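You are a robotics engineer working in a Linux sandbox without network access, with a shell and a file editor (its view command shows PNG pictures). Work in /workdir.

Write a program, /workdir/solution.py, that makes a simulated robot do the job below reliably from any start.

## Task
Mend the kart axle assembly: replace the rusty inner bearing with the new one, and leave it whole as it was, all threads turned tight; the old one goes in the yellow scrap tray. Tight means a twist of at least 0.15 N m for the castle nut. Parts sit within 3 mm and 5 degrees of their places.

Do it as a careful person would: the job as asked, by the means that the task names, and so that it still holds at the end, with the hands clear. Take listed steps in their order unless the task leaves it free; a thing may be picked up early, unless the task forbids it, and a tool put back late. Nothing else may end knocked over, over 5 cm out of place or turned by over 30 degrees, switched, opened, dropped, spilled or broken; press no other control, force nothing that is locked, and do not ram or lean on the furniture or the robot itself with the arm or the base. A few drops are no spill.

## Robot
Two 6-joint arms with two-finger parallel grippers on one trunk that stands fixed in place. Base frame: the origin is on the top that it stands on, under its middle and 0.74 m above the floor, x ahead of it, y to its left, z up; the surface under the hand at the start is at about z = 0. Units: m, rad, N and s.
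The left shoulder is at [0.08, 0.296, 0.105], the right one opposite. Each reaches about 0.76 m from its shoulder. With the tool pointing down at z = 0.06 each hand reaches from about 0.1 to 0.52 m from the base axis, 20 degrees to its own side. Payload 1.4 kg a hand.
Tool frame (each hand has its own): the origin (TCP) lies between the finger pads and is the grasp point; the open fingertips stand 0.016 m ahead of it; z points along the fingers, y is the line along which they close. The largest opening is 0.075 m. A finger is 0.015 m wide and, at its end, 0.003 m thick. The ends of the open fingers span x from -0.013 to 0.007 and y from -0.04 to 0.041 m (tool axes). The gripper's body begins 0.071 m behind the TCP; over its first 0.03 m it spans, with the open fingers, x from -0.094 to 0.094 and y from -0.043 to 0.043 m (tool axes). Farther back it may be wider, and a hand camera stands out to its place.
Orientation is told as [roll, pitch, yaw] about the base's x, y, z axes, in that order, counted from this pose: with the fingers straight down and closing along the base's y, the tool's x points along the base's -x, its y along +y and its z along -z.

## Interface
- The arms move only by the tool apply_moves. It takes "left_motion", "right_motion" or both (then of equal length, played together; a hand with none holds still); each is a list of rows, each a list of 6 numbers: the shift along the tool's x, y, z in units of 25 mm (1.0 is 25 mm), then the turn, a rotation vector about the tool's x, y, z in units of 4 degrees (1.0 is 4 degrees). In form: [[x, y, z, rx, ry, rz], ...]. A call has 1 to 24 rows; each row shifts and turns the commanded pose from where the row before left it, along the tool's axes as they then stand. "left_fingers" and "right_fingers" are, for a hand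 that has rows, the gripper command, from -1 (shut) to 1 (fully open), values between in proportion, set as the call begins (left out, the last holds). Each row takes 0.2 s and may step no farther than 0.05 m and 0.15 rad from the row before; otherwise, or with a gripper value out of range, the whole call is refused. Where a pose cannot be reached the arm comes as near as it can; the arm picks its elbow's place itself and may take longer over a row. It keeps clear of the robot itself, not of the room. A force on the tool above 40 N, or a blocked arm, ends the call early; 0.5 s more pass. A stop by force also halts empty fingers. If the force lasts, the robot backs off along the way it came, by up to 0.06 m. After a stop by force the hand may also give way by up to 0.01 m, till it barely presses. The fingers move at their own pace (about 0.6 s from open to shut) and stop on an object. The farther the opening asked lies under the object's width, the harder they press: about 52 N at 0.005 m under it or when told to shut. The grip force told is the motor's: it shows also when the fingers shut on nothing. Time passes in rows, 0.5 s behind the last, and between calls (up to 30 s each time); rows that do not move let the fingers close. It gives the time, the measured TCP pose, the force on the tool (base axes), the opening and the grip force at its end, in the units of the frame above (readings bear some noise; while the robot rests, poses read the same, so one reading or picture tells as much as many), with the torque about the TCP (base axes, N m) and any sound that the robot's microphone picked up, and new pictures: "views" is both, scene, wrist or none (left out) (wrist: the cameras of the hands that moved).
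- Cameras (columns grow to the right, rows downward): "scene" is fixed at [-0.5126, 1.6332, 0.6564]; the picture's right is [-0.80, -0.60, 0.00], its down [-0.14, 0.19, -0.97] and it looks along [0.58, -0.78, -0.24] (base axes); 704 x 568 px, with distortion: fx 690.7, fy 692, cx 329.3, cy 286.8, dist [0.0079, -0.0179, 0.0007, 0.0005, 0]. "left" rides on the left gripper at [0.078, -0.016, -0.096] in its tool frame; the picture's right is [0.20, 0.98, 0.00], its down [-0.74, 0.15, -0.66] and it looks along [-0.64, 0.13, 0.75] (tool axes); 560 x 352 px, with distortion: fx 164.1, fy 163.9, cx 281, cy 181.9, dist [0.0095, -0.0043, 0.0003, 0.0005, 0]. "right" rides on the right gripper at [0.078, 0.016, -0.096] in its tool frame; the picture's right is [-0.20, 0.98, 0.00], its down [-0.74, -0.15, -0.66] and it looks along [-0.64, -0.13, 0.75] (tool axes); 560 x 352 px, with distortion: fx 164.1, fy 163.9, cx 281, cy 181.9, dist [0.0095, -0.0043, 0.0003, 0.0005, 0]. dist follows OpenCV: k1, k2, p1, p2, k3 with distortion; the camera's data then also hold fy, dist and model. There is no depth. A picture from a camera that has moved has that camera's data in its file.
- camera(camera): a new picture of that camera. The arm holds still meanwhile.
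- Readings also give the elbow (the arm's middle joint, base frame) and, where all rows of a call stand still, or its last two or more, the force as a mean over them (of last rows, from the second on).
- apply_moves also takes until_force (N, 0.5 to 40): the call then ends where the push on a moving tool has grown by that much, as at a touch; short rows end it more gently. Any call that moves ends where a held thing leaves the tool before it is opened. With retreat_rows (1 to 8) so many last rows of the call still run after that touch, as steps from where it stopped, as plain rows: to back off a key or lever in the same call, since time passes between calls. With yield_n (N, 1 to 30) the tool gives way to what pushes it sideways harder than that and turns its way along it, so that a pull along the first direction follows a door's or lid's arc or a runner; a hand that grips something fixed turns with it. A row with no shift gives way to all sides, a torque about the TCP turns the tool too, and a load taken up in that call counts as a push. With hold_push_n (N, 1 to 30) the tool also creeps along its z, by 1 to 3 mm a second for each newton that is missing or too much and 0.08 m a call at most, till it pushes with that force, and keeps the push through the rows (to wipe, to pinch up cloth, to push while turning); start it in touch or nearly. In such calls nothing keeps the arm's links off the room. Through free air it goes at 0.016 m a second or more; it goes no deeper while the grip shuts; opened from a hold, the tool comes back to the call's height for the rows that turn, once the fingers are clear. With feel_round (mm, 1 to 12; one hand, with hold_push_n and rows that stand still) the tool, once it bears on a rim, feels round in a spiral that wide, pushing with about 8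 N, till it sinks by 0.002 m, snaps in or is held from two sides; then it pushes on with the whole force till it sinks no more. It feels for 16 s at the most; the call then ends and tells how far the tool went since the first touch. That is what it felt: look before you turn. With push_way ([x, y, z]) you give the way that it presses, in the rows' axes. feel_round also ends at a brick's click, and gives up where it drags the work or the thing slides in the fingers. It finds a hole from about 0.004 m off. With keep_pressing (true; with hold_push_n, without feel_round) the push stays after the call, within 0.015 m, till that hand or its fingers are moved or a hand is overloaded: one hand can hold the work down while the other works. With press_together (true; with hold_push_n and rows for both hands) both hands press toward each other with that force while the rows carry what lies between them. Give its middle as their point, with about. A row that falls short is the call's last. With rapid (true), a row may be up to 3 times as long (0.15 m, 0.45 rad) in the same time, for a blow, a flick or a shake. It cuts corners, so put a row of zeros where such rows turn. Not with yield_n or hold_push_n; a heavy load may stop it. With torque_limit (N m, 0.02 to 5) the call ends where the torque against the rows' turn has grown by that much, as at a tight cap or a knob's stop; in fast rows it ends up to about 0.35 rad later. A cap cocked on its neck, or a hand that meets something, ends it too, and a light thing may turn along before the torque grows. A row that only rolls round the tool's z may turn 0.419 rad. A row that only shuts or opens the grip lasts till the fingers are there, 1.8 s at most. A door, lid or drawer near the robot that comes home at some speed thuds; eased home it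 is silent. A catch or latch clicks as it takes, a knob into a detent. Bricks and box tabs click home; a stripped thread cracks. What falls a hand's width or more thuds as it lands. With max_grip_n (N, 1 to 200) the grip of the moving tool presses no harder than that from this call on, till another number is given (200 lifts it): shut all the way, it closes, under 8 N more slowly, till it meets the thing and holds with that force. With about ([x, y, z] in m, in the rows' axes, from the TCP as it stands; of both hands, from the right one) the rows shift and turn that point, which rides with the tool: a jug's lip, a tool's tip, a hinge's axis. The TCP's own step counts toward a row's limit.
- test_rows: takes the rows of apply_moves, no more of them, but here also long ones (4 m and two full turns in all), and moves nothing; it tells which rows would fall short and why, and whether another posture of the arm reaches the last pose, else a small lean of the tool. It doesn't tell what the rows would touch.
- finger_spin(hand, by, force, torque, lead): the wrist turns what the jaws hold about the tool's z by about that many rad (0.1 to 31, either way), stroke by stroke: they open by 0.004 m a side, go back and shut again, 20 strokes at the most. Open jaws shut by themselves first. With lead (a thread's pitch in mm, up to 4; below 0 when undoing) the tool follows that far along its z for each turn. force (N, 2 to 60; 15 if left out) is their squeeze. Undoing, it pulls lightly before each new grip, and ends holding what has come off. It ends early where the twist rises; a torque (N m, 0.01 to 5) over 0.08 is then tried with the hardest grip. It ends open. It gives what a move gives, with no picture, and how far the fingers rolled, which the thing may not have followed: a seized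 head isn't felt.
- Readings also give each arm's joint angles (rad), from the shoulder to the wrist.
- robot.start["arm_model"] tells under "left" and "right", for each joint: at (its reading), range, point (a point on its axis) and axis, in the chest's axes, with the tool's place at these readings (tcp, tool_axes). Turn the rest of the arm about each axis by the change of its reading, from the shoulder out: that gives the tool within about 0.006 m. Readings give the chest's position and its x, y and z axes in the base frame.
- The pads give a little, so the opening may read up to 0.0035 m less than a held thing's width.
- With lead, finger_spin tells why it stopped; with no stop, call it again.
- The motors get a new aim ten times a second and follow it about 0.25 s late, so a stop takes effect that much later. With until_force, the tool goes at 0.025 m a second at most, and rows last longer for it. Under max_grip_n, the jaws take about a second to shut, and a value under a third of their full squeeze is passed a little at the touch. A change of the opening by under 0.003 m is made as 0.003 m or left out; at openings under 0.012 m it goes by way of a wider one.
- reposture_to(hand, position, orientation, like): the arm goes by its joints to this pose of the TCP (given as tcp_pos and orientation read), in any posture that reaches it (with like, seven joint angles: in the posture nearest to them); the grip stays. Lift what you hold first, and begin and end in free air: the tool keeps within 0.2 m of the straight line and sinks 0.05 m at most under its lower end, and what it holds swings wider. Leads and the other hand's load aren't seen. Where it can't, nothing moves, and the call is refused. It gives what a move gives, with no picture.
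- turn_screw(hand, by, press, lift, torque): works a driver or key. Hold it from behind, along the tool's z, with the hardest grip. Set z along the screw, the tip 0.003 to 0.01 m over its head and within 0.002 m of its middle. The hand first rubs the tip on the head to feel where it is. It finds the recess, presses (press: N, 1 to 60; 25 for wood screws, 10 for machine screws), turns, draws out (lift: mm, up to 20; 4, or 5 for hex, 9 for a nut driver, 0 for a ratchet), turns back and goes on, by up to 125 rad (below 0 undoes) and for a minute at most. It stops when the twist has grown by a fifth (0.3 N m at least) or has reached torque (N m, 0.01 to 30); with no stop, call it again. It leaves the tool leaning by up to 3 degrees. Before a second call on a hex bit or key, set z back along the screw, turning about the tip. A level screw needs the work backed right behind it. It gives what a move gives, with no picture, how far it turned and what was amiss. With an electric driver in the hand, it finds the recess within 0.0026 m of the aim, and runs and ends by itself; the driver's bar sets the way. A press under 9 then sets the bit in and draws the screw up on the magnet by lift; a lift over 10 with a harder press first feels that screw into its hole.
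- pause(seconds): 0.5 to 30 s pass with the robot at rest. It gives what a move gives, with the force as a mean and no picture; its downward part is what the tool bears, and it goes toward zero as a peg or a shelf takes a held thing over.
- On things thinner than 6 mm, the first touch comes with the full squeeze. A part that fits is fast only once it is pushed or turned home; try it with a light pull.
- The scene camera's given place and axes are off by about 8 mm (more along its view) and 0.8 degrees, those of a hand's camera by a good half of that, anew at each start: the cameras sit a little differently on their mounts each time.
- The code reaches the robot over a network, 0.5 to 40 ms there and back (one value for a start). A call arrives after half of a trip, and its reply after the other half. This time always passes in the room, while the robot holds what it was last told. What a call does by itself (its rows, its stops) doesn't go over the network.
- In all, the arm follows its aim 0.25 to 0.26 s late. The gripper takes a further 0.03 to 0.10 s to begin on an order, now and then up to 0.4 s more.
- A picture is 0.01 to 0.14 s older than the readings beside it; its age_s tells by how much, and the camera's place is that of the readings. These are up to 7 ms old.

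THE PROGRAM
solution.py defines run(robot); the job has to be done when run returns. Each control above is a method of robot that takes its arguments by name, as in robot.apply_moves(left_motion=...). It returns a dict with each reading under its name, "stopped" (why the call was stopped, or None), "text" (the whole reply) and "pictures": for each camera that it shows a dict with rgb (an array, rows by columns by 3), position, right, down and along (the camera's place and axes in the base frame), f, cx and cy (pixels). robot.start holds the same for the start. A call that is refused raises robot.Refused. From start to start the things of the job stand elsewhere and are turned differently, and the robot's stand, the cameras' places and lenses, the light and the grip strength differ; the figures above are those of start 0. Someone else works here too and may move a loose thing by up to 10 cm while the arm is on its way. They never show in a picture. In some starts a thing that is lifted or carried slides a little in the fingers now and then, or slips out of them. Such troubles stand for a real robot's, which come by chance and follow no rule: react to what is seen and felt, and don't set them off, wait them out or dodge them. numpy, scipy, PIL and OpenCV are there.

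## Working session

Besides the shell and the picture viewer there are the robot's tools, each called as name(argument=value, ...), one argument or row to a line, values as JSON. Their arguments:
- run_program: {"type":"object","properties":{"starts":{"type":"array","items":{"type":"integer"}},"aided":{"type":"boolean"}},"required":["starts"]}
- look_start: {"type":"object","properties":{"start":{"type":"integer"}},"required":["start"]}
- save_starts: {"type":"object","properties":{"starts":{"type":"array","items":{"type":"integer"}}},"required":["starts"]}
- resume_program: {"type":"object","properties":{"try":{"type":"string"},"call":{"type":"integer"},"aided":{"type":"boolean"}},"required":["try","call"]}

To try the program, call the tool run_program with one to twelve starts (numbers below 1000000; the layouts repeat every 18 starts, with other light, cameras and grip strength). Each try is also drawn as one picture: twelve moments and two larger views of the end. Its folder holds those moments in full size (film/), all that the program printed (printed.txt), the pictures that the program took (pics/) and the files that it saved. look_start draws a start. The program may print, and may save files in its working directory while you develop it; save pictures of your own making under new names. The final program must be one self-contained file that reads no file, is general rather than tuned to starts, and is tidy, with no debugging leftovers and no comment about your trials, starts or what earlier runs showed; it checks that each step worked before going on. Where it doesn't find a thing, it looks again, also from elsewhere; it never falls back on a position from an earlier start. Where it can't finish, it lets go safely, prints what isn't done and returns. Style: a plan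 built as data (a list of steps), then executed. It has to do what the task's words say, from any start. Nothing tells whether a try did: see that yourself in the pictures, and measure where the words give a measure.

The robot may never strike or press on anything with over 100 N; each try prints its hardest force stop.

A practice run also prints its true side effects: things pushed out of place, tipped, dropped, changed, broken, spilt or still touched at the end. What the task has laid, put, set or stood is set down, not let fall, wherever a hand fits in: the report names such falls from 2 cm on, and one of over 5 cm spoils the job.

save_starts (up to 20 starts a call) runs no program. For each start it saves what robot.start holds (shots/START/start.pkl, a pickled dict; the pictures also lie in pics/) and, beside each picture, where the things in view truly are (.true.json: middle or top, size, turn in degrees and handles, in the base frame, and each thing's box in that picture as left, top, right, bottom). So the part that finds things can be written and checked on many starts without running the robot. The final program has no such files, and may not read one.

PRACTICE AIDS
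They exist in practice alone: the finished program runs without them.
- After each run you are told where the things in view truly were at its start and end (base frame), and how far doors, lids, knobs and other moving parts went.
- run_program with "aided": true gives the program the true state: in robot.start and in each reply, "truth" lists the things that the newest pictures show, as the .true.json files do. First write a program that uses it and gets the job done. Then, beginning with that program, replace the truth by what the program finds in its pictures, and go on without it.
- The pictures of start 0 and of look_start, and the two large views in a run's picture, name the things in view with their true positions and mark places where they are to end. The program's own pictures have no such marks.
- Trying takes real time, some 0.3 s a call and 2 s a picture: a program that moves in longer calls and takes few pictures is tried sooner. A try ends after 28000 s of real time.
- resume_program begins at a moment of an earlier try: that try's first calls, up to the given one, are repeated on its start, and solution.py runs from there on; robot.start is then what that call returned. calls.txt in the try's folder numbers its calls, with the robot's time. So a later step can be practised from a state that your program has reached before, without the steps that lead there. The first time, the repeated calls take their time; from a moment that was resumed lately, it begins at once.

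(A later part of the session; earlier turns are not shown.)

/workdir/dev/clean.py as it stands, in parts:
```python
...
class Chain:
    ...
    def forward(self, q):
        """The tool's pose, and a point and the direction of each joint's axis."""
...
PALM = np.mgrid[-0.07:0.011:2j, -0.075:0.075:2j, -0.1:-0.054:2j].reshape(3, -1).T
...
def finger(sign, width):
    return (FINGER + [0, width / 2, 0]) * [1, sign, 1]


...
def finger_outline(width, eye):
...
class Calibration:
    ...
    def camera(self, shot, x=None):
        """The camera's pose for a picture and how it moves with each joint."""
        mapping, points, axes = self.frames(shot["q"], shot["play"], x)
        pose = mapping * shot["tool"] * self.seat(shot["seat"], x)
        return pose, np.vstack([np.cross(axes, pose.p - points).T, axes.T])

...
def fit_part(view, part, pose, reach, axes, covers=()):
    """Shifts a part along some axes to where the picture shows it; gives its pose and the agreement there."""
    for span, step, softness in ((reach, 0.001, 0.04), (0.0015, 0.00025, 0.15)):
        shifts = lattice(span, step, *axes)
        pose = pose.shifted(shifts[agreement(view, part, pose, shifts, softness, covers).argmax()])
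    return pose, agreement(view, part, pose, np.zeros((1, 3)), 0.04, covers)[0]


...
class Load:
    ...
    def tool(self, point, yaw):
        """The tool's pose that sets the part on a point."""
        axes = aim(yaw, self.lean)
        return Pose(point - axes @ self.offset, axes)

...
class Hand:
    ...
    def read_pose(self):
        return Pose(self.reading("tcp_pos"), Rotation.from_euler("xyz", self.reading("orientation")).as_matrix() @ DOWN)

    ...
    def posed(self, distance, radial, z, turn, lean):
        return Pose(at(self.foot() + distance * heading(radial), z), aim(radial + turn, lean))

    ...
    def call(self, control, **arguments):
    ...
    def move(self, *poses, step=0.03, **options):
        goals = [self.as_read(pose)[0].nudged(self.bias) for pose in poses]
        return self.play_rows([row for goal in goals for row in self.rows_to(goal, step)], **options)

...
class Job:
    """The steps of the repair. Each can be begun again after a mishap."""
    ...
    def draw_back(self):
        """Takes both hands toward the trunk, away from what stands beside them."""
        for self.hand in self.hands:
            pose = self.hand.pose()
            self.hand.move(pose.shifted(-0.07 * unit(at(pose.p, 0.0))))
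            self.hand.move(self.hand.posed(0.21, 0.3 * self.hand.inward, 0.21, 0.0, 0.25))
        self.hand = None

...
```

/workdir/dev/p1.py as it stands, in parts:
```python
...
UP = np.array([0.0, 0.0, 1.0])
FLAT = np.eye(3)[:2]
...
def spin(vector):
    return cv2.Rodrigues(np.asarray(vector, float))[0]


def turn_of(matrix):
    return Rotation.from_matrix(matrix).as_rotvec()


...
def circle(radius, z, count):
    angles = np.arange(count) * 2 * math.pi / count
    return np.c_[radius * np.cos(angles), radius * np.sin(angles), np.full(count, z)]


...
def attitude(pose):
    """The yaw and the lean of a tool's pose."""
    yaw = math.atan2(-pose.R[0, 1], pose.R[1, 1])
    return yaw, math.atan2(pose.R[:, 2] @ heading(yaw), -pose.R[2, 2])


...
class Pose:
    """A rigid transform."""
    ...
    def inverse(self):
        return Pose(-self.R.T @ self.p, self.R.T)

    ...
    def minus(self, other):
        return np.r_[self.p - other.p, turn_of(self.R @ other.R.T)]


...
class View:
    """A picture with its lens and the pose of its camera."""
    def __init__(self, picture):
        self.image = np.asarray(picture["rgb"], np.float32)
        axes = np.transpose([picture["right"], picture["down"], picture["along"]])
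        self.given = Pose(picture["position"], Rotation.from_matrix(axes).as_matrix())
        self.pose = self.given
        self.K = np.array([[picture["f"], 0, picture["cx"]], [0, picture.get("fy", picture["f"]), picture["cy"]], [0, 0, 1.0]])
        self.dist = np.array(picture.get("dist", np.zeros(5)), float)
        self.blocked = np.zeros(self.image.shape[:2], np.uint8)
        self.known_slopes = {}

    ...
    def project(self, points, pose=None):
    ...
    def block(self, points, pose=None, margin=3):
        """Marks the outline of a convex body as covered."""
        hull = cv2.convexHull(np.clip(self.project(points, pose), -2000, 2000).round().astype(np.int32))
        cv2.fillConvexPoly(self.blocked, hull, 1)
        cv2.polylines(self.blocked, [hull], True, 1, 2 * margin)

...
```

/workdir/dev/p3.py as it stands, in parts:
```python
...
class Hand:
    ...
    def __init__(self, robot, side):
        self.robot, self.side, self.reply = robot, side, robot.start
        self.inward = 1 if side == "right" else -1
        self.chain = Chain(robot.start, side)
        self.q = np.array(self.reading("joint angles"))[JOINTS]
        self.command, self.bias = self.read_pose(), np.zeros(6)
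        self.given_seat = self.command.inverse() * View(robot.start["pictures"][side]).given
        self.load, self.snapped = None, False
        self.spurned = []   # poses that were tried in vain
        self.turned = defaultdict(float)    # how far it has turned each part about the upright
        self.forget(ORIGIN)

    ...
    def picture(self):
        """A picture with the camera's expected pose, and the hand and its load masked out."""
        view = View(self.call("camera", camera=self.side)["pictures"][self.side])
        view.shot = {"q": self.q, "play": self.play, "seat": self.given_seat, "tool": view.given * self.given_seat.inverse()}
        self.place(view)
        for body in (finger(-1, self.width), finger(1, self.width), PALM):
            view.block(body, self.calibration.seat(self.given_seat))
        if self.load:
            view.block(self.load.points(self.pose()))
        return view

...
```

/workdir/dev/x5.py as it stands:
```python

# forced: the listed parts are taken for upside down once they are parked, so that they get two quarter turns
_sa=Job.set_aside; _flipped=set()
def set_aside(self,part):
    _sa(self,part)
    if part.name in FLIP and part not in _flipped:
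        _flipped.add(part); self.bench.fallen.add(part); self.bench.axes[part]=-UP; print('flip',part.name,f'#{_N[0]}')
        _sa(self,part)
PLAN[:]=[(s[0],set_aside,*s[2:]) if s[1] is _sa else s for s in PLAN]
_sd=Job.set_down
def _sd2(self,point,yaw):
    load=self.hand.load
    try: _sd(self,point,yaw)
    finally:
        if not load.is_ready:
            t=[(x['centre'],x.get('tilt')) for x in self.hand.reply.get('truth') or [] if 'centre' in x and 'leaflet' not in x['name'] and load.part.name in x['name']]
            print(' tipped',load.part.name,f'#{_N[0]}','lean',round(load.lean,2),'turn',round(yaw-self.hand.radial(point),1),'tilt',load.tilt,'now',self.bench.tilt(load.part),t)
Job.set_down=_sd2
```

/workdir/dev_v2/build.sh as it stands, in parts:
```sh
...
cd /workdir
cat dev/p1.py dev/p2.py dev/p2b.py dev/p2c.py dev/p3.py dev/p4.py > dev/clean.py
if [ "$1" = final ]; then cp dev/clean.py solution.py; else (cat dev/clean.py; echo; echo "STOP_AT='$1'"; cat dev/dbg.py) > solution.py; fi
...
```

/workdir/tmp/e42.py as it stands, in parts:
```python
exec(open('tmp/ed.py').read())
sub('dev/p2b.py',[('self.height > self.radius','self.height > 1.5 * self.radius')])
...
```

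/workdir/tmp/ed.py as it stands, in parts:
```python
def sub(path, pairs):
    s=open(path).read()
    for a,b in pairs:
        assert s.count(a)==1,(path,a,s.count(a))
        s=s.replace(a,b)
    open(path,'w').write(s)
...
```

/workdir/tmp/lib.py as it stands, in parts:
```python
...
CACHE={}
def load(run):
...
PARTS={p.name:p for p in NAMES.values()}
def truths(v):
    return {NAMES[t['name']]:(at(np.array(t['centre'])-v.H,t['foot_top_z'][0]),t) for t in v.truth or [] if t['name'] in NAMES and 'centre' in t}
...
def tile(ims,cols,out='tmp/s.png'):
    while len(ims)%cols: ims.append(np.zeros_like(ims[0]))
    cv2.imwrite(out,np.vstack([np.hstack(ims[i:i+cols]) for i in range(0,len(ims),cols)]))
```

View /workdir/tmp/s.png

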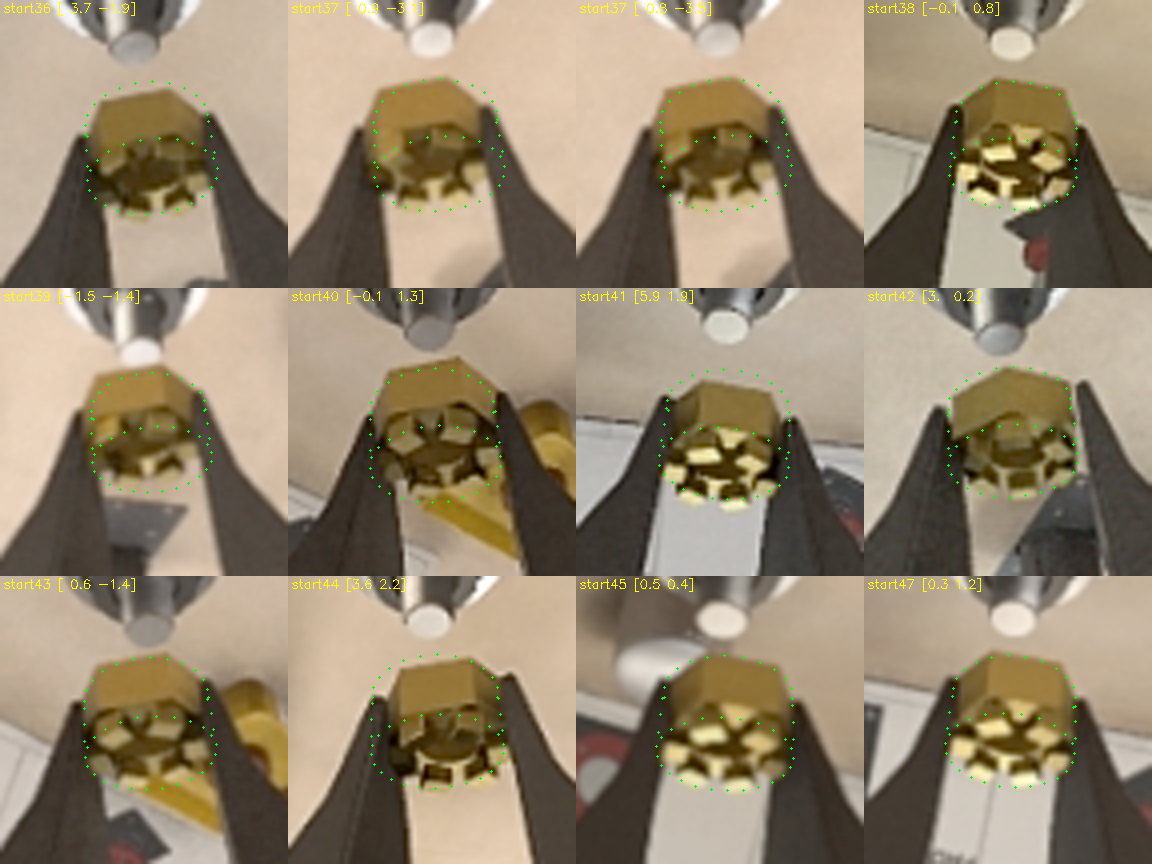

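```bash
cd /workdir && cat > tmp/t17.py <<'E'
import sys,glob,os
exec(open('tmp/lib.py').read())
D=[]
for p in sorted(sum((glob.glob(f'runs/{a}*') for a in sys.argv[1:]),[])):
    run=os.path.basename(p)
    if not os.path.exists(p+'/shots.pkl'): continue
    for v in load(run):
        part=PARTS.get(v.rec.get('held'))
        if part and part in truths(v) and truths(v)[part][1]['tilt']<20: D.append((run,v.rec,part.name,truths(v)[part]))
    CACHE.clear()
pickle.dump(D,open('tmp/held.pkl','wb')); print(len(D))
E
python3 tmp/t17.py 023 024 025 026 027; cat > tmp/t18.py <<'E'
exec(open('tmp/lib.py').read())
D=pickle.load(open('tmp/held.pkl','rb'))
def mk(s):
    v=View.__new__(View); v.image=s['rgb'].astype(np.float32); v.K=s['K']; v.dist=s['dist']; v.pose=v.given=Pose(s['p'],s['R']); v.known_slopes={}
    v.blocked=np.zeros(v.image.shape[:2],np.uint8); tool=Pose(*s['tool'])
    for b in (finger(-1,s['width']),finger(1,s['width']),PALM): v.block(tool(b))
    return v,tool
if __name__=='__main__':
    rows=[]
    for run,s,name,(true,t) in D:
        part=PARTS[name]; v,tool=mk(s); est=tool(s['offset']); Rz=spin(UP*-attitude(tool)[0])
        pose,sc=fit_part(v,part,Pose(est),0.006,FLAT)
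        rows.append((name,Rz@(true-est)*1000,Rz@(true-pose.p)*1000,sc,run,s['width']))
    for name in sorted({r[0] for r in rows}):
        B=[r for r in rows if r[0]==name]; a=np.array([r[1] for r in B]); b=np.array([r[2] for r in B])
        print(name,len(B),'before',np.round(a.mean(0),1),np.round(a.std(0),1),'after',np.round(b.mean(0),1),np.round(b.std(0),1),'max',np.round(np.abs(b).max(0),1),'score',np.round(np.percentile([r[3] for r in B],[0,10,50]),2))
    for r in rows:
        if r[0]=='castle nut': print(r[4],np.round(r[1],1),np.round(r[2],1),round(r[3],2),round(r[5]*1000,1),'others y',np.round([q[1][1] for q in rows if q[4]==r[4] and q[0]!=r[0]],1))
E
python3 tmp/t18.py
```

```text
146
castle nut 24 before [ 1.8 -0.2 -1. ] [1.9 1.7 0.5] after [ 0.9  0.1 -1. ] [2.  1.2 0.5] max [5.1 2.4 2.1] score [0.42 0.48 0.6 ]
collar 22 before [ 0.8  0.2 -1.1] [1.4 1.  1.1] after [ 1.9 -0.  -1.1] [1.3 0.7 1.1] max [6.1 1.8 5.3] score [0.71 0.72 0.8 ]
dust cap 18 before [ 1.3 -0.1 -0.4] [1.4 1.  0.8] after [ 0.9 -0.1 -0.4] [1.1 0.4 0.8] max [2.6 0.9 1.9] score [0.61 0.65 0.72]
hub 21 before [ 1.7  0.  -2.5] [1.2 0.9 1.9] after [-0.6  0.1 -2.5] [1.4 0.4 1.9] max [3.3 1.  7.1] score [0.67 0.7  0.78]
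new bearing 21 before [ 0.9  0.4 -1.1] [1.6 1.  0.9] after [ 0.9  0.  -1.1] [1.5 0.8 0.9] max [4.5 2.  2.5] score [0.71 0.75 0.79]
outer bearing 21 before [ 1.3  0.4 -0.9] [1.1 0.8 1.3] after [ 1.2  0.3 -0.9] [1.6 0.5 1.3] max [4.1 1.2 4.5] score [0.62 0.69 0.8 ]
spacer 19 before [ 1.4  0.  -0.2] [1.2 0.8 0.8] after [ 0.2 -0.  -0.2] [1.8 0.3 0.8] max [3.6 0.8 2.2] score [0.87 0.89 0.93]
024_start1 [ 2.7 -0.4 -1.2] [ 2.5  0.3 -1.2] 0.52 23.1 others y [0.9 0.5 0.9 0.4 0.8 0.1]
024_start11 [ 0.2  0.7 -1.7] [-0.5  0.9 -1.7] 0.69 23.4 others y [1.9 1.  0.9 0.9 1.2]
024_start16 [ 1.3 -2.2 -1.1] [ 0.3  0.1 -1.1] 0.58 23.2 others y [ 0.7 -1.  -1.2 -1.  -1.3 -1.6]
024_start6 [ 3.1  1.8 -0.9] [-0.7  2.3 -0.9] 0.6 26.5 others y [1.  0.5 0.8 1.  0.4 0.2]
025_start36 [ 3.7 -1.9 -0.2] [ 1.7 -1.  -0.2] 0.6 23.2 others y [ 0.7  0.3  0.8  0.   1.  -0.4]
025_start37 [ 0.9 -3.1 -1.2] [-0.9 -1.2 -1.2] 0.45 23.1 others y [-0.  -1.  -1.1 -0.3 -0.9 -1.5]
025_start37 [ 0.8 -3.5 -1.3] [ 2.5  0.1 -1.3] 0.55 23.1 others y [-0.  -1.  -1.1 -0.3 -0.9 -1.5]
025_start38 [-0.1  0.8 -0.6] [-1.3  0.8 -0.6] 0.74 23.1 others y [-0.4 -0.8 -1.  -0.8 -1.1 -0.9]
025_start39 [-1.5 -1.4 -1.1] [ 1.5 -0.7 -1.1] 0.62 23.0 others y [-1.  -1.  -1.7 -1.2 -1.1 -1.6]
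025_start40 [-0.1  1.3 -0.2] [ 2.5 -0.  -0.2] 0.55 23.1 others y [-0.1  0.4  0.7  1.1  0.5  0.3]
025_start41 [ 5.9  1.9 -0.4] [-0.1  2.4 -0.4] 0.71 23.1 others y [1.6 0.9 0.6 0.9 1.1 0.8]
025_start42 [ 3.   0.2 -0.6] [ 0.5  0.8 -0.6] 0.63 26.3 others y [-0.8 -0.6 -0.6  0.  -0.5 -0.4]
025_start43 [ 0.6 -1.4 -1.3] [-0.1 -0.1 -1.3] 0.42 23.2 others y [-0.7 -0.3 -0.1 -0.1 -0.9 -0.1]
025_start44 [3.6 2.2 0.1] [ 0.  -0.7  0.1] 0.56 23.2 others y [0.8 0.6 0.8 1.1 0.7 1.6]
025_start45 [ 0.5  0.4 -1.6] [-1.7  0.6 -1.6] 0.69 23.2 others y [-1.8 -1.4 -1.6  0.8 -1.6 -1.4]
025_start47 [ 0.3  1.2 -1.2] [-1.2  1.7 -1.2] 0.7 23.1 others y [1.3 0.3 0.7 0.8 1.4 1.3]
026_start48 [ 3.3  0.7 -1.1] [ 4.2  1.7 -1.1] 0.64 23.2 others y [1.5 1.3 0.5 1.5 1.2 1.6]
026_start49 [ 2.6  0.6 -1. ] [-0.2 -1.3 -1. ] 0.57 23.1 others y [0.4 0.5 0.2 0.4 0.  0.1]
026_start50 [ 3.2 -0.3 -1.3] [ 5.  -1.  -1.3] 0.57 23.1 others y [ 0.3 -0.1  0.   0.7 -0.2  0.2]
026_start51 [ 1.  -0.5 -2.1] [-0.7 -0.2 -2.1] 0.64 23.1 others y [1.  0.6 0.2 0.9 1.2 0.6]
027_start0 [ 0.3 -2.8 -1.2] [-1.4 -0.7 -1.2] 0.46 23.0 others y [-0.6 -1.3 -0.5]
027_start0 [-1.2 -3.  -2.1] [ 0.2  1.1 -2.1] 0.67 26.2 others y [-0.6 -1.3 -0.5]
027_start6 [ 4.5  2.  -1.2] [ 5.1 -0.4 -1.2] 0.74 26.5 others y [0.1 1.6 1.5 1.1 1.5]
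027_start6 [ 3.5  1.4 -0.4] [ 3.9 -2.3 -0.4] 0.59 23.2 others y [0.1 1.6 1.5 1.1 1.5]
```

```bash
cd /workdir && cat > tmp/t19.py <<'E'
exec(open('tmp/t18.py').read().split("if __name__")[0])
ims=[]
for run,s,name,(true,t) in D:
    if run in ('025_start37','025_start44','025_start38') and name in ('castle nut','collar') and len(ims)<7:
        v,tool=mk(s); w=44; S=5; est=tool(s['offset']); c=v.project(est+UP*0.007).astype(int)
        im=cv2.resize(bgr(v)[c[1]-w:c[1]+w,c[0]-w:c[0]+w],None,fx=S,fy=S,interpolation=cv2.INTER_CUBIC)
        def dots(P,col):
            for p in v.project(P): cv2.circle(im,tuple(((p-c+w+.5)*S).astype(int)),1,col,-1)
        dots(tool(finger_outline(s['width'],tool.inverse()(v.pose.p))[0]),(255,255,0))
        dots(true+circle(0.0127,0,40),(0,0,255)); dots(circle(0.005,0.125,20),(0,255,0))
        cv2.putText(im,f"{run} {name} turn {t.get('turn_deg',t.get('turn'))} yaw {math.degrees(attitude(tool)[0]):.0f}",(3,12),0,0.42,(0,255,255),1); ims.append(im)
print(t)
tile(ims[:6],3)
E
python3 tmp/t19.py
```

```text
{'name': 'castle nut', 'centre': [0.21, -0.019, 0.156], 'size': [0.024, 0.028, 0.015], 'yaw': -151.0, 'tilt': 1, 'foot_top_z': [0.148, 0.164]}
```

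View /workdir/tmp/s.png

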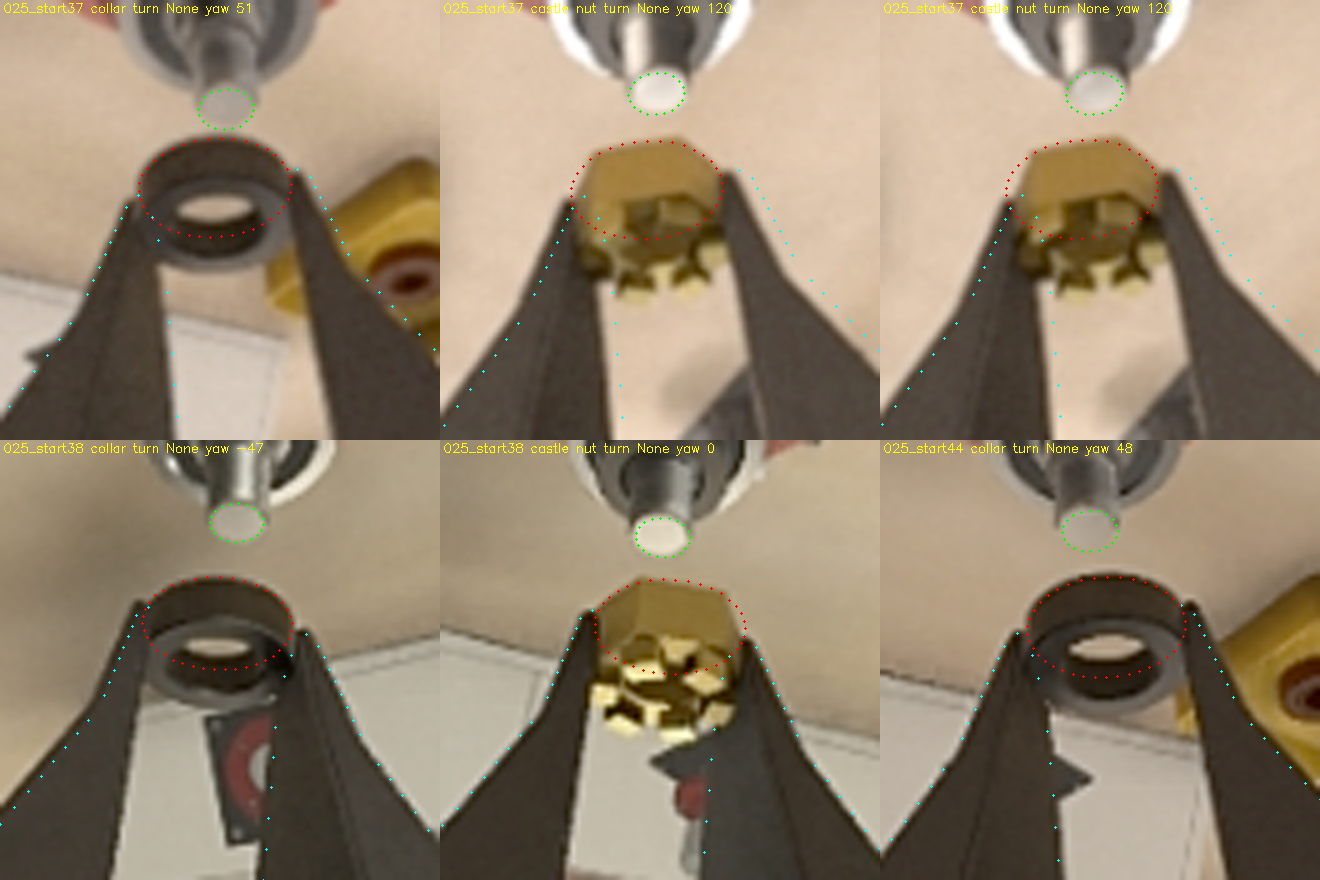

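```bash
cd /workdir && cat > tmp/t20.py <<'E'
exec(open('tmp/t18.py').read().split("if __name__")[0])
for run,s,name,(true,t) in D:
    if run in ('025_start37','025_start44','025_start41'):
        v,tool=mk(s); r=tool.inverse()*v.pose
        print(run,name[:8],s['side'],np.round(r.p*1000,1),np.round(np.degrees(turn_of(r.R)),2))
E
python3 tmp/t20.py; grep -n -B4 -A8 '^520 ' runs/025_start37/trace.txt | cut -c1-170
```

```text
025_start37 new bear right [ 77.7  15.4 -96.7] [-29.33 -36.46  96.38]
025_start37 spacer right [ 77.6  15.2 -96.7] [-29.31 -36.54  96.38]
025_start37 hub right [ 78.   15.4 -96.9] [-29.32 -36.51  96.35]
025_start37 outer be right [ 77.7  15.3 -96.6] [-29.31 -36.48  96.37]
025_start37 collar right [ 78.   15.4 -97. ] [-29.32 -36.55  96.38]
025_start37 castle n right [ 78.  14. -97.] [-29.17 -36.47  96.42]
025_start37 castle n right [ 78.2  14.4 -97.2] [-29.16 -36.54  96.39]
025_start37 dust cap right [ 77.5  14.9 -97. ] [-29.34 -36.45  96.4 ]
025_start41 new bear left [ 82.2 -15.7 -95.5] [-34.64 -27.87  74.41]
025_start41 spacer left [ 81.8 -15.5 -95.5] [-34.58 -27.89  74.39]
025_start41 hub left [ 82.4 -16.  -95.6] [-34.64 -27.96  74.44]
025_start41 outer be left [ 82.2 -15.8 -95.4] [-34.72 -27.91  74.38]
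025_start41 collar left [ 81.9 -15.6 -95.3] [-34.67 -27.93  74.33]
025_start41 castle n left [ 81.3 -16.  -95.1] [-34.62 -28.01  74.37]
025_start41 dust cap left [ 82.2 -15.6 -95.3] [-34.68 -28.05  74.47]
025_start44 new bear right [ 76.9  17.4 -92. ] [-29.22 -36.01  96.61]
025_start44 spacer right [ 77.2  17.6 -91.6] [-29.3  -36.05  96.56]
025_start44 hub right [ 77.2  17.6 -91.9] [-29.21 -36.01  96.6 ]
025_start44 outer be right [ 77.   17.7 -91.9] [-29.2  -36.01  96.63]
025_start44 collar right [ 77.2  17.8 -91.8] [-29.2  -36.06  96.62]
025_start44 castle n right [ 77.4  19.3 -91.8] [-29.25 -36.14  96.52]
025_start44 dust cap right [ 77.5  17.8 -91.6] [-29.3  -36.16  96.58]
695-518 r 643.7 at [-64.2  91.1  35.1] [69.5 15.7] lag [-1.6 -3.7 -8.2] [-0.9  0.8  0.2] F [0.4, 0.2, -4.4] Tz 0.02 w 23.1 rows 3 
696-#   = lift castle nut rl -> True
697-# > screw_on 
698-519 r 647.8 at [  0.7  -0.7 164.9] [119.8  17.2] lag [ 0.1  0.5 -4.2] [-0.3  0.2 -0.3] F [0.9, 0.8, -0.9] Tz -0.03 w 23.1 rows 16 
699:520 r picture
700-521 r 649.0 at [  1.1  -0.4 163.9] [119.8  17. ] lag [ 0.3  1.2 -1. ] [-0.4  0.1 -0.2] F [3.4, 4.0, 2.9] Tz -0.08 w 23.1 rows 3 
701-522 r 649.9 at [  0.9  -1.2 150.9] [119.6  17. ] lag [-0.8  1.1 -2.1] [-0.6  0.3 -0.2] F [2.1, 2.1, 1.6] Tz -0.01 w 23.1 rows 2 
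702-523 r 650.7 at [  0.7  -0.8 149.5] [120.1  17.2] lag [ 0.1  0.8 -1.6] [-0.7  0.3 -0.3] F [1.7, 2.5, 0.4] Tz 0.0 w 23.1 rows 1 
703-524 r 651.4 at [ -0.2  -1.7 148.4] [120.2  17.3] lag [-0.6  0.2 -2.1] [-0.8  0.4 -0.1] F [1.5, 2.4, 0.8] Tz -0.03 w 23.1 rows 1 
704-525 r 652.1 at [  1.7  -1.6 148.6] [120.   17.4] lag [-0.   0.5 -2. ] [-0.7  0.3 -0. ] F [2.4, 2.9, 1.2] Tz -0.06 w 23.1 rows 1 
705-526 r 652.8 at [  1.7  -1.6 148.6] [120.   17.4] lag [ 0.6  0.3 -2.1] [-0.6  0.2 -0. ] F [1.0, 2.1, 0.4] Tz -0.07 w 23.1 rows 1 
706-527 r 653.5 at [  1.   -2.1 148.4] [120.   17.4] lag [ 0.3 -0.1 -2.4] [-0.5  0.1  0.1] F [2.5, 2.8, 1.8] Tz 0.02 w 23.1 rows 1 
707-528 r 654.5 at [  1.8  -1.8 143.4] [120.   17.4] lag [ 0.8  0.5 -1.2] [-0.5  0.1  0.1] F [2.2, 3.5, 3.6] Tz 0.0 w 23.1 rows 2 
```

```bash
cd /workdir && cat dev/clean.py > solution.py && cat >> solution.py <<'E'

import pickle
def run(robot):
    job=Job(robot); job.draw_back(); out=[]
    for hand in job.hands:
        job.hand=hand
        for d,inw,z,turn,lean in [(0.25,0.3,0.2,0,0.2),(0.25,0.3,0.2,1.2,0.2),(0.25,0.3,0.2,-1.2,0.2),(0.3,0.6,0.22,0,0.6),(0.3,0.6,0.22,1.5,0.3),(0.3,0.6,0.22,-1.5,0.3),(0.22,0.2,0.25,0,0.8),(0.21,0.3,0.21,0,0)]:
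            hand.move(hand.posed(d,inw*hand.inward,z,turn,lean))
            a=hand.read_pose(); r=robot.camera(camera=hand.side); v=View(r['pictures'][hand.side])
            hand.call('pause',seconds=0.5); b=hand.read_pose(); f=hand.chain.forward(hand.q)[0]
            out.append((hand.side,[(p.p,p.R) for p in (a,b,f,v.given,hand.given_seat)]))
    print([k for k in r])
    pickle.dump(out,open('seat.pkl','wb'))
E
```

```text
(no output)
```

run_program(
  starts=[37,44],
  aided=true,
)

```text
start 37: the program ran to its end; ended at 59 s after 52 calls; force stops 0; side effects: none; picture: runs/028_start37/film.png
truly, at the start (base frame, m): new bearing middle [0.124, -0.026, 0.006], turned 114.0 degrees; kart hub middle [0.265, -0.07, 0.066], turned -90.0 degrees; dust cap middle [0.265, -0.07, 0.11], turned -90.0 degrees; yellow scrap tray top [0.37, 0.15, 0.004], turned -90.0 degrees; yellow scrap tray middle [0.37, 0.15, 0.014], turned -90.0 degrees; new spark plug middle [0.288, 0.565, 0.049], turned 180.0 degrees; reed block middle [0.222, 0.565, 0.027], turned 180.0 degrees; carton leaflet middle [0.49, -0.571, 0.133], turned 0.0 degrees; parts block middle [0.21, 0.565, 0.013], turned 180.0 degrees; motor leaflet middle [0.59, 0.391, 0.133], turned 180.0 degrees; small carburetor middle [0.135, 0.565, 0.064], turned 180.0 degrees; kart axle leaflet middle [0.601, -0.028, 0.133], turned -79.0 degrees; filter dish middle [0.3, 0.665, 0.006], turned 180.0 degrees; pleated filter middle [0.21, 0.665, 0.014], turned 180.0 degrees; filter cover middle [0.12, 0.655, 0.005], turned 180.0 degrees
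truly, at the end (base frame, m): new bearing middle [0.124, -0.026, 0.006], turned 114.0 degrees; kart hub middle [0.265, -0.07, 0.066], turned -90.0 degrees; dust cap middle [0.265, -0.07, 0.11], turned -90.0 degrees; yellow scrap tray top [0.37, 0.15, 0.004], turned -90.0 degrees; yellow scrap tray middle [0.37, 0.15, 0.014], turned -90.0 degrees; new spark plug middle [0.288, 0.565, 0.049], turned 180.0 degrees; reed block middle [0.222, 0.565, 0.027], turned 180.0 degrees; parts block middle [0.21, 0.565, 0.013], turned 180.0 degrees; small carburetor middle [0.135, 0.565, 0.064], turned 180.0 degrees; motor leaflet middle [0.59, 0.391, 0.133], turned 180.0 degrees; kart axle leaflet middle [0.601, -0.028, 0.133], turned -79.0 degrees; carton leaflet middle [0.49, -0.571, 0.133], turned 0.0 degrees
['stopped', 'text', 'taken', 'truth', 'pictures']

start 44: the program ran to its end; ended at 61 s after 52 calls; force stops 0; side effects: none; picture: runs/028_start44/film.png
truly, at the start (base frame, m): new bearing middle [0.39, -0.125, 0.006], turned -106.0 degrees; kart hub middle [0.315, -0.02, 0.066], turned -90.0 degrees; dust cap middle [0.315, -0.02, 0.11], turned -90.0 degrees; yellow scrap tray top [0.42, 0.2, 0.004], turned -90.0 degrees; yellow scrap tray middle [0.42, 0.2, 0.014], turned -90.0 degrees; carton leaflet middle [0.54, -0.521, 0.133], turned 0.0 degrees; motor leaflet middle [0.64, 0.441, 0.133], turned 180.0 degrees; new spark plug middle [0.338, 0.615, 0.049], turned 180.0 degrees; reed block middle [0.272, 0.615, 0.027], turned 180.0 degrees; parts block middle [0.26, 0.615, 0.013], turned 180.0 degrees; kart axle leaflet middle [0.634, 0.016, 0.133], turned -79.0 degrees; small carburetor middle [0.185, 0.615, 0.064], turned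 180.0 degrees; filter dish middle [0.35, 0.715, 0.006], turned 180.0 degrees; label feeder middle [0.23, -0.704, 0.038], turned 0.0 degrees
truly, at the end (base frame, m): new bearing middle [0.39, -0.125, 0.006], turned -106.0 degrees; kart hub middle [0.315, -0.02, 0.066], turned -90.0 degrees; dust cap middle [0.315, -0.02, 0.11], turned -90.0 degrees; yellow scrap tray top [0.42, 0.2, 0.004], turned -90.0 degrees; yellow scrap tray middle [0.42, 0.2, 0.014], turned -90.0 degrees; small carburetor middle [0.185, 0.615, 0.064], turned 180.0 degrees; reed block middle [0.272, 0.615, 0.027], turned 180.0 degrees; new spark plug middle [0.338, 0.615, 0.049], turned 180.0 degrees; parts block middle [0.26, 0.615, 0.013], turned 180.0 degrees; carton leaflet middle [0.54, -0.521, 0.133], turned 0.0 degrees
['stopped', 'text', 'taken', 'truth', 'pictures']
```

```bash
cd /workdir && cat > tmp/t21.py <<'E'
exec(open('tmp/lib.py').read())
for run in ('028_start37','028_start44'):
    R=pickle.load(open(f'runs/{run}/seat.pkl','rb'))
    for side in ('right','left'):
        print(run,side); A=[];B=[]
        for s,ps in R:
            if s!=side: continue
            a,b,f,g,seat=[Pose(*p) for p in ps]
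            sh=g*seat.inverse()
            print('  yaw',np.round(np.degrees(attitude(a))),'cam-tool',np.round((a.inverse()*g).p*1000,1),'shot-read',np.round(sh.minus(a)*[1e3,1e3,1e3,57,57,57],2),'pause',np.round(b.minus(a)[:3]*1e3,1),'fk-read',np.round(f.minus(b)*[1e3,1e3,1e3,57,57,57],2))
            A.append(np.c_[a.R,np.eye(3)]); B.append(g.p-a.p)
        x,*_=np.linalg.lstsq(np.vstack(A),np.concatenate(B),rcond=None); print('  fit tool/base',np.round(x*1000,2),'res',np.round(np.std(np.vstack(A)@x-np.concatenate(B))*1000,2))
E
python3 tmp/t21.py
```

```text
028_start37 right
  yaw [17. 12.] cam-tool [ 77.4  17.1 -97.1] shot-read [ 0.51 -0.08 -0.1  -0.08  0.01 -0.06] pause [0. 0. 0.] fk-read [-0.41 -0.1   0.02 -0.04  0.01 -0.  ]
  yaw [82. 12.] cam-tool [ 76.9  15.8 -97.5] shot-read [ 1.52  0.72  0.46 -0.06 -0.12  0.07] pause [ 0.   0.  -0.1] fk-read [-0.28 -0.15  0.22 -0.04  0.07  0.06]
  yaw [-42.  11.] cam-tool [ 78.2  17.3 -97.1] shot-read [-0.12  0.36 -0.29  0.04  0.07  0.01] pause [-0.1  0.  -0.1] fk-read [ 0.02  0.05 -0.49  0.01  0.04  0.04]
  yaw [33. 33.] cam-tool [ 77.   16.6 -96.5] shot-read [ 1.45 -0.02 -0.   -0.11 -0.13 -0.08] pause [0. 0. 0.] fk-read [-0.18 -0.16 -0.51 -0.07  0.04  0.08]
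  yaw [100.  21.] cam-tool [ 77.   15.  -97.2] shot-read [ 2.17  1.1   0.31 -0.07 -0.21 -0.04] pause [ 0.  -0.1  0. ] fk-read [ 0.02  0.3   0.36 -0.04 -0.05  0.01]
  yaw [-16.  18.] cam-tool [ 77.8  17.3 -97.3] shot-read [ 0.   -0.04 -0.01 -0.04  0.08 -0.07] pause [-0.1  0.1  0. ] fk-read [-0.1   0.04 -0.02  0.05  0.03 -0.06]
  yaw [11. 45.] cam-tool [ 77.   17.  -96.7] shot-read [ 1.06 -0.23  0.13 -0.12  0.07 -0.11] pause [-0.1  0.2 -0.4] fk-read [-0.35  0.02 -0.16  0.02  0.05  0.05]
  yaw [15. 13.] cam-tool [ 77.3  16.7 -97.2] shot-read [ 0.71 -0.2  -0.   -0.04  0.03  0.04] pause [0. 0. 0.] fk-read [-0.16 -0.02  0.28 -0.02 -0.05  0.03]
  fit tool/base [ 78.27  16.1  -96.5    0.6    1.02   0.91] res 0.16
028_start37 left
  yaw [-17.  11.] cam-tool [ 78.  -15.3 -96.2] shot-read [-0.46  0.14 -0.39 -0.04 -0.03 -0.07] pause [ 0.  -0.1  0. ] fk-read [-0.35 -0.24  0.34 -0.07 -0.08 -0.  ]
  yaw [47. 11.] cam-tool [ 76.9 -16.  -96.2] shot-read [ 0.96 -0.07 -0.28 -0.04 -0.05 -0.06] pause [-0.1  0.1 -0.1] fk-read [-0.27  0.17 -0.13  0.03  0.   -0.  ]
  yaw [-79.  11.] cam-tool [ 78.9 -15.6 -96.7] shot-read [-0.54  1.59 -0.32  0.08  0.02 -0.05] pause [0. 0. 0.] fk-read [-0.2  -0.17  0.42  0.02 -0.06 -0.04]
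  yaw [-35.  34.] cam-tool [ 78.1 -14.9 -96.3] shot-read [-0.15  0.55 -0.66  0.02  0.02 -0.11] pause [-0.4 -0.5  0. ] fk-read [-0.29 -0.08  0.08 -0.04  0.04  0.05]
  yaw [31. 20.] cam-tool [ 76.9 -15.7 -96.3] shot-read [ 0.73 -0.03 -0.   -0.02 -0.07 -0.05] pause [0.1 0.  0. ] fk-read [-0.04  0.09  0.7  -0.05 -0.04  0.06]
  yaw [-89.  18.] cam-tool [ 78.9 -15.8 -96.7] shot-read [-0.36  1.52 -0.48  0.06 -0.01 -0.02] pause [0.  0.  0.1] fk-read [-0.41 -0.45  0.1  -0.06  0.05  0.02]
  yaw [-12.  45.] cam-tool [ 78.1 -15.3 -96. ] shot-read [-0.06 -0.01 -0.83 -0.04 -0.04 -0.09] pause [ 0.  -0.1  0. ] fk-read [ 0.16 -0.22  0.4  -0.06 -0.15 -0.1 ]
  yaw [-16.  11.] cam-tool [ 77.7 -15.  -96.4] shot-read [-0.12  0.33 -0.2  -0.07 -0.   -0.07] pause [ 0.  -0.1  0. ] fk-read [-0.06 -0.17  0.08  0.03 -0.06  0.01]
  fit tool/base [ 78.01 -16.32 -96.51   0.58   1.04  -0.12] res 0.14
028_start44 right
  yaw [17. 11.] cam-tool [ 78.3  15.4 -97.4] shot-read [-0.19  0.53  0.11  0.    0.01 -0.07] pause [-0.1  0.3  0. ] fk-read [-0.14 -0.01  0.03  0.02 -0.03 -0.05]
  yaw [82. 11.] cam-tool [ 79.2  16.  -97.8] shot-read [-1.45 -0.8   0.19 -0.08 -0.    0.01] pause [0. 0. 0.] fk-read [-0.31 -0.06 -0.06 -0.01  0.02 -0.03]
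  yaw [-45.  11.] cam-tool [ 77.2  15.6 -97.2] shot-read [ 1.28 -0.17 -0.09  0.09  0.08 -0.09] pause [0. 0. 0.] fk-read [ 0.01 -0.05 -0.1   0.06  0.06 -0.01]
  yaw [33. 34.] cam-tool [ 78.   15.2 -97.8] shot-read [-0.4   0.62  0.39  0.02  0.12  0.06] pause [ 0.   0.  -0.1] fk-read [-0.28 -0.21 -0.02 -0.03 -0.07 -0.05]
  yaw [100.  20.] cam-tool [ 79.1  16.7 -97.5] shot-read [-1.71 -1.14 -0.27 -0.07 -0.05 -0.05] pause [0. 0. 0.] fk-read [-0.46 -0.22 -0.07 -0.09 -0.01  0.  ]
  yaw [-23.  18.] cam-tool [ 77.6  15.1 -97.3] shot-read [ 0.82  0.1   0.18  0.04  0.01 -0.01] pause [0.1 0.  0. ] fk-read [ 0.06 -0.49 -0.12 -0.07 -0.04 -0.01]
  yaw [11. 45.] cam-tool [ 77.6  15.1 -97.3] shot-read [ 0.44  0.42  0.35  0.01  0.1  -0.02] pause [-0.3 -0.2  0.2] fk-read [-0.09  0.09  0.22  0.01 -0.05  0.  ]
  yaw [15. 11.] cam-tool [ 78.6  14.8 -97.7] shot-read [-0.37  0.14  0.28  0.06  0.03 -0.02] pause [0.  0.  0.1] fk-read [-0.21  0.07  0.2   0.1  -0.09  0.12]
  fit tool/base [ 78.29  16.32 -96.13  -0.05  -1.26   1.33] res 0.15
028_start44 left
  yaw [-17.  12.] cam-tool [ 77.7 -17.5 -96.5] shot-read [0.67 0.22 0.21 0.04 0.09 0.01] pause [0.  0.1 0.1] fk-read [-0.    0.11 -0.35  0.05  0.13  0.01]
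  yaw [47. 12.] cam-tool [ 79.7 -17.4 -96.7] shot-read [-1.29 -0.52  0.14  0.04  0.03  0.  ] pause [ 0.   0.  -0.1] fk-read [-0.42 -0.16  0.15  0.02  0.05  0.06]
  yaw [-77.  12.] cam-tool [ 76.9 -16.6 -96.5] shot-read [ 1.63 -1.08  0.52  0.06 -0.06 -0.05] pause [0. 0. 0.] fk-read [-0.48 -0.37  0.08 -0.04  0.03 -0.03]
  yaw [-35.  32.] cam-tool [ 77.6 -18.1 -96.2] shot-read [ 0.54 -0.55  0.44  0.04 -0.02  0.04] pause [-0.4 -0.9  0. ] fk-read [-0.66 -0.07  0.15 -0.02 -0.02 -0.06]
  yaw [27. 20.] cam-tool [ 79.  -17.8 -97. ] shot-read [-0.73 -0.18  0.47  0.06  0.01 -0.01] pause [ 0.1 -0.1  0. ] fk-read [-0.14  0.32  0.27  0.04  0.01  0.03]
  yaw [-87.  19.] cam-tool [ 76.9 -16.2 -96.1] shot-read [ 1.81 -1.27  0.24  0.1  -0.02  0.03] pause [-0.1 -0.1  0. ] fk-read [-0.1   0.   -0.02  0.07  0.08  0.06]
  yaw [-12.  43.] cam-tool [ 77.7 -18.  -96.8] shot-read [ 0.18 -0.01  0.66  0.09  0.08  0.05] pause [ 0.   0.2 -0.1] fk-read [-0.12  0.03 -0.25  0.08  0.13 -0.01]
  yaw [-15.  14.] cam-tool [ 78.  -17.7 -96.5] shot-read [ 0.41  0.13  0.31  0.11  0.02 -0.03] pause [ 0.  -0.1  0. ] fk-read [ 0.01 -0.06  0.05 -0.01 -0.03  0.05]
  fit tool/base [ 78.43 -16.28 -96.44   0.01  -1.61   0.3 ] res 0.18
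```

```bash
cd /workdir && cat > tmp/e43.py <<'E'
exec(open('tmp/ed.py').read())
sub('dev/p1.py',[('''        self.given = Pose(picture["position"], Rotation.from_matrix(axes).as_matrix())
        self.pose = self.given
''','''        self.pose = Pose(picture["position"], Rotation.from_matrix(axes).as_matrix())
''')])
sub('dev/p3.py',[('["pictures"][side]).given','["pictures"][side]).pose'),('"tool": view.given * self.given_seat.inverse()}','"tool": self.read_pose()}')])
E
python3 tmp/e43.py; grep -n '\.given\b' dev/p*.py dev/dbg.py | grep -v p3_old; dev/build.sh "" && echo "FLIP=['dust cap','spacer']" >> solution.py && cat dev/x5.py >> solution.py && python3 -m py_compile solution.py
```

```text
1727 dev/clean.py
```

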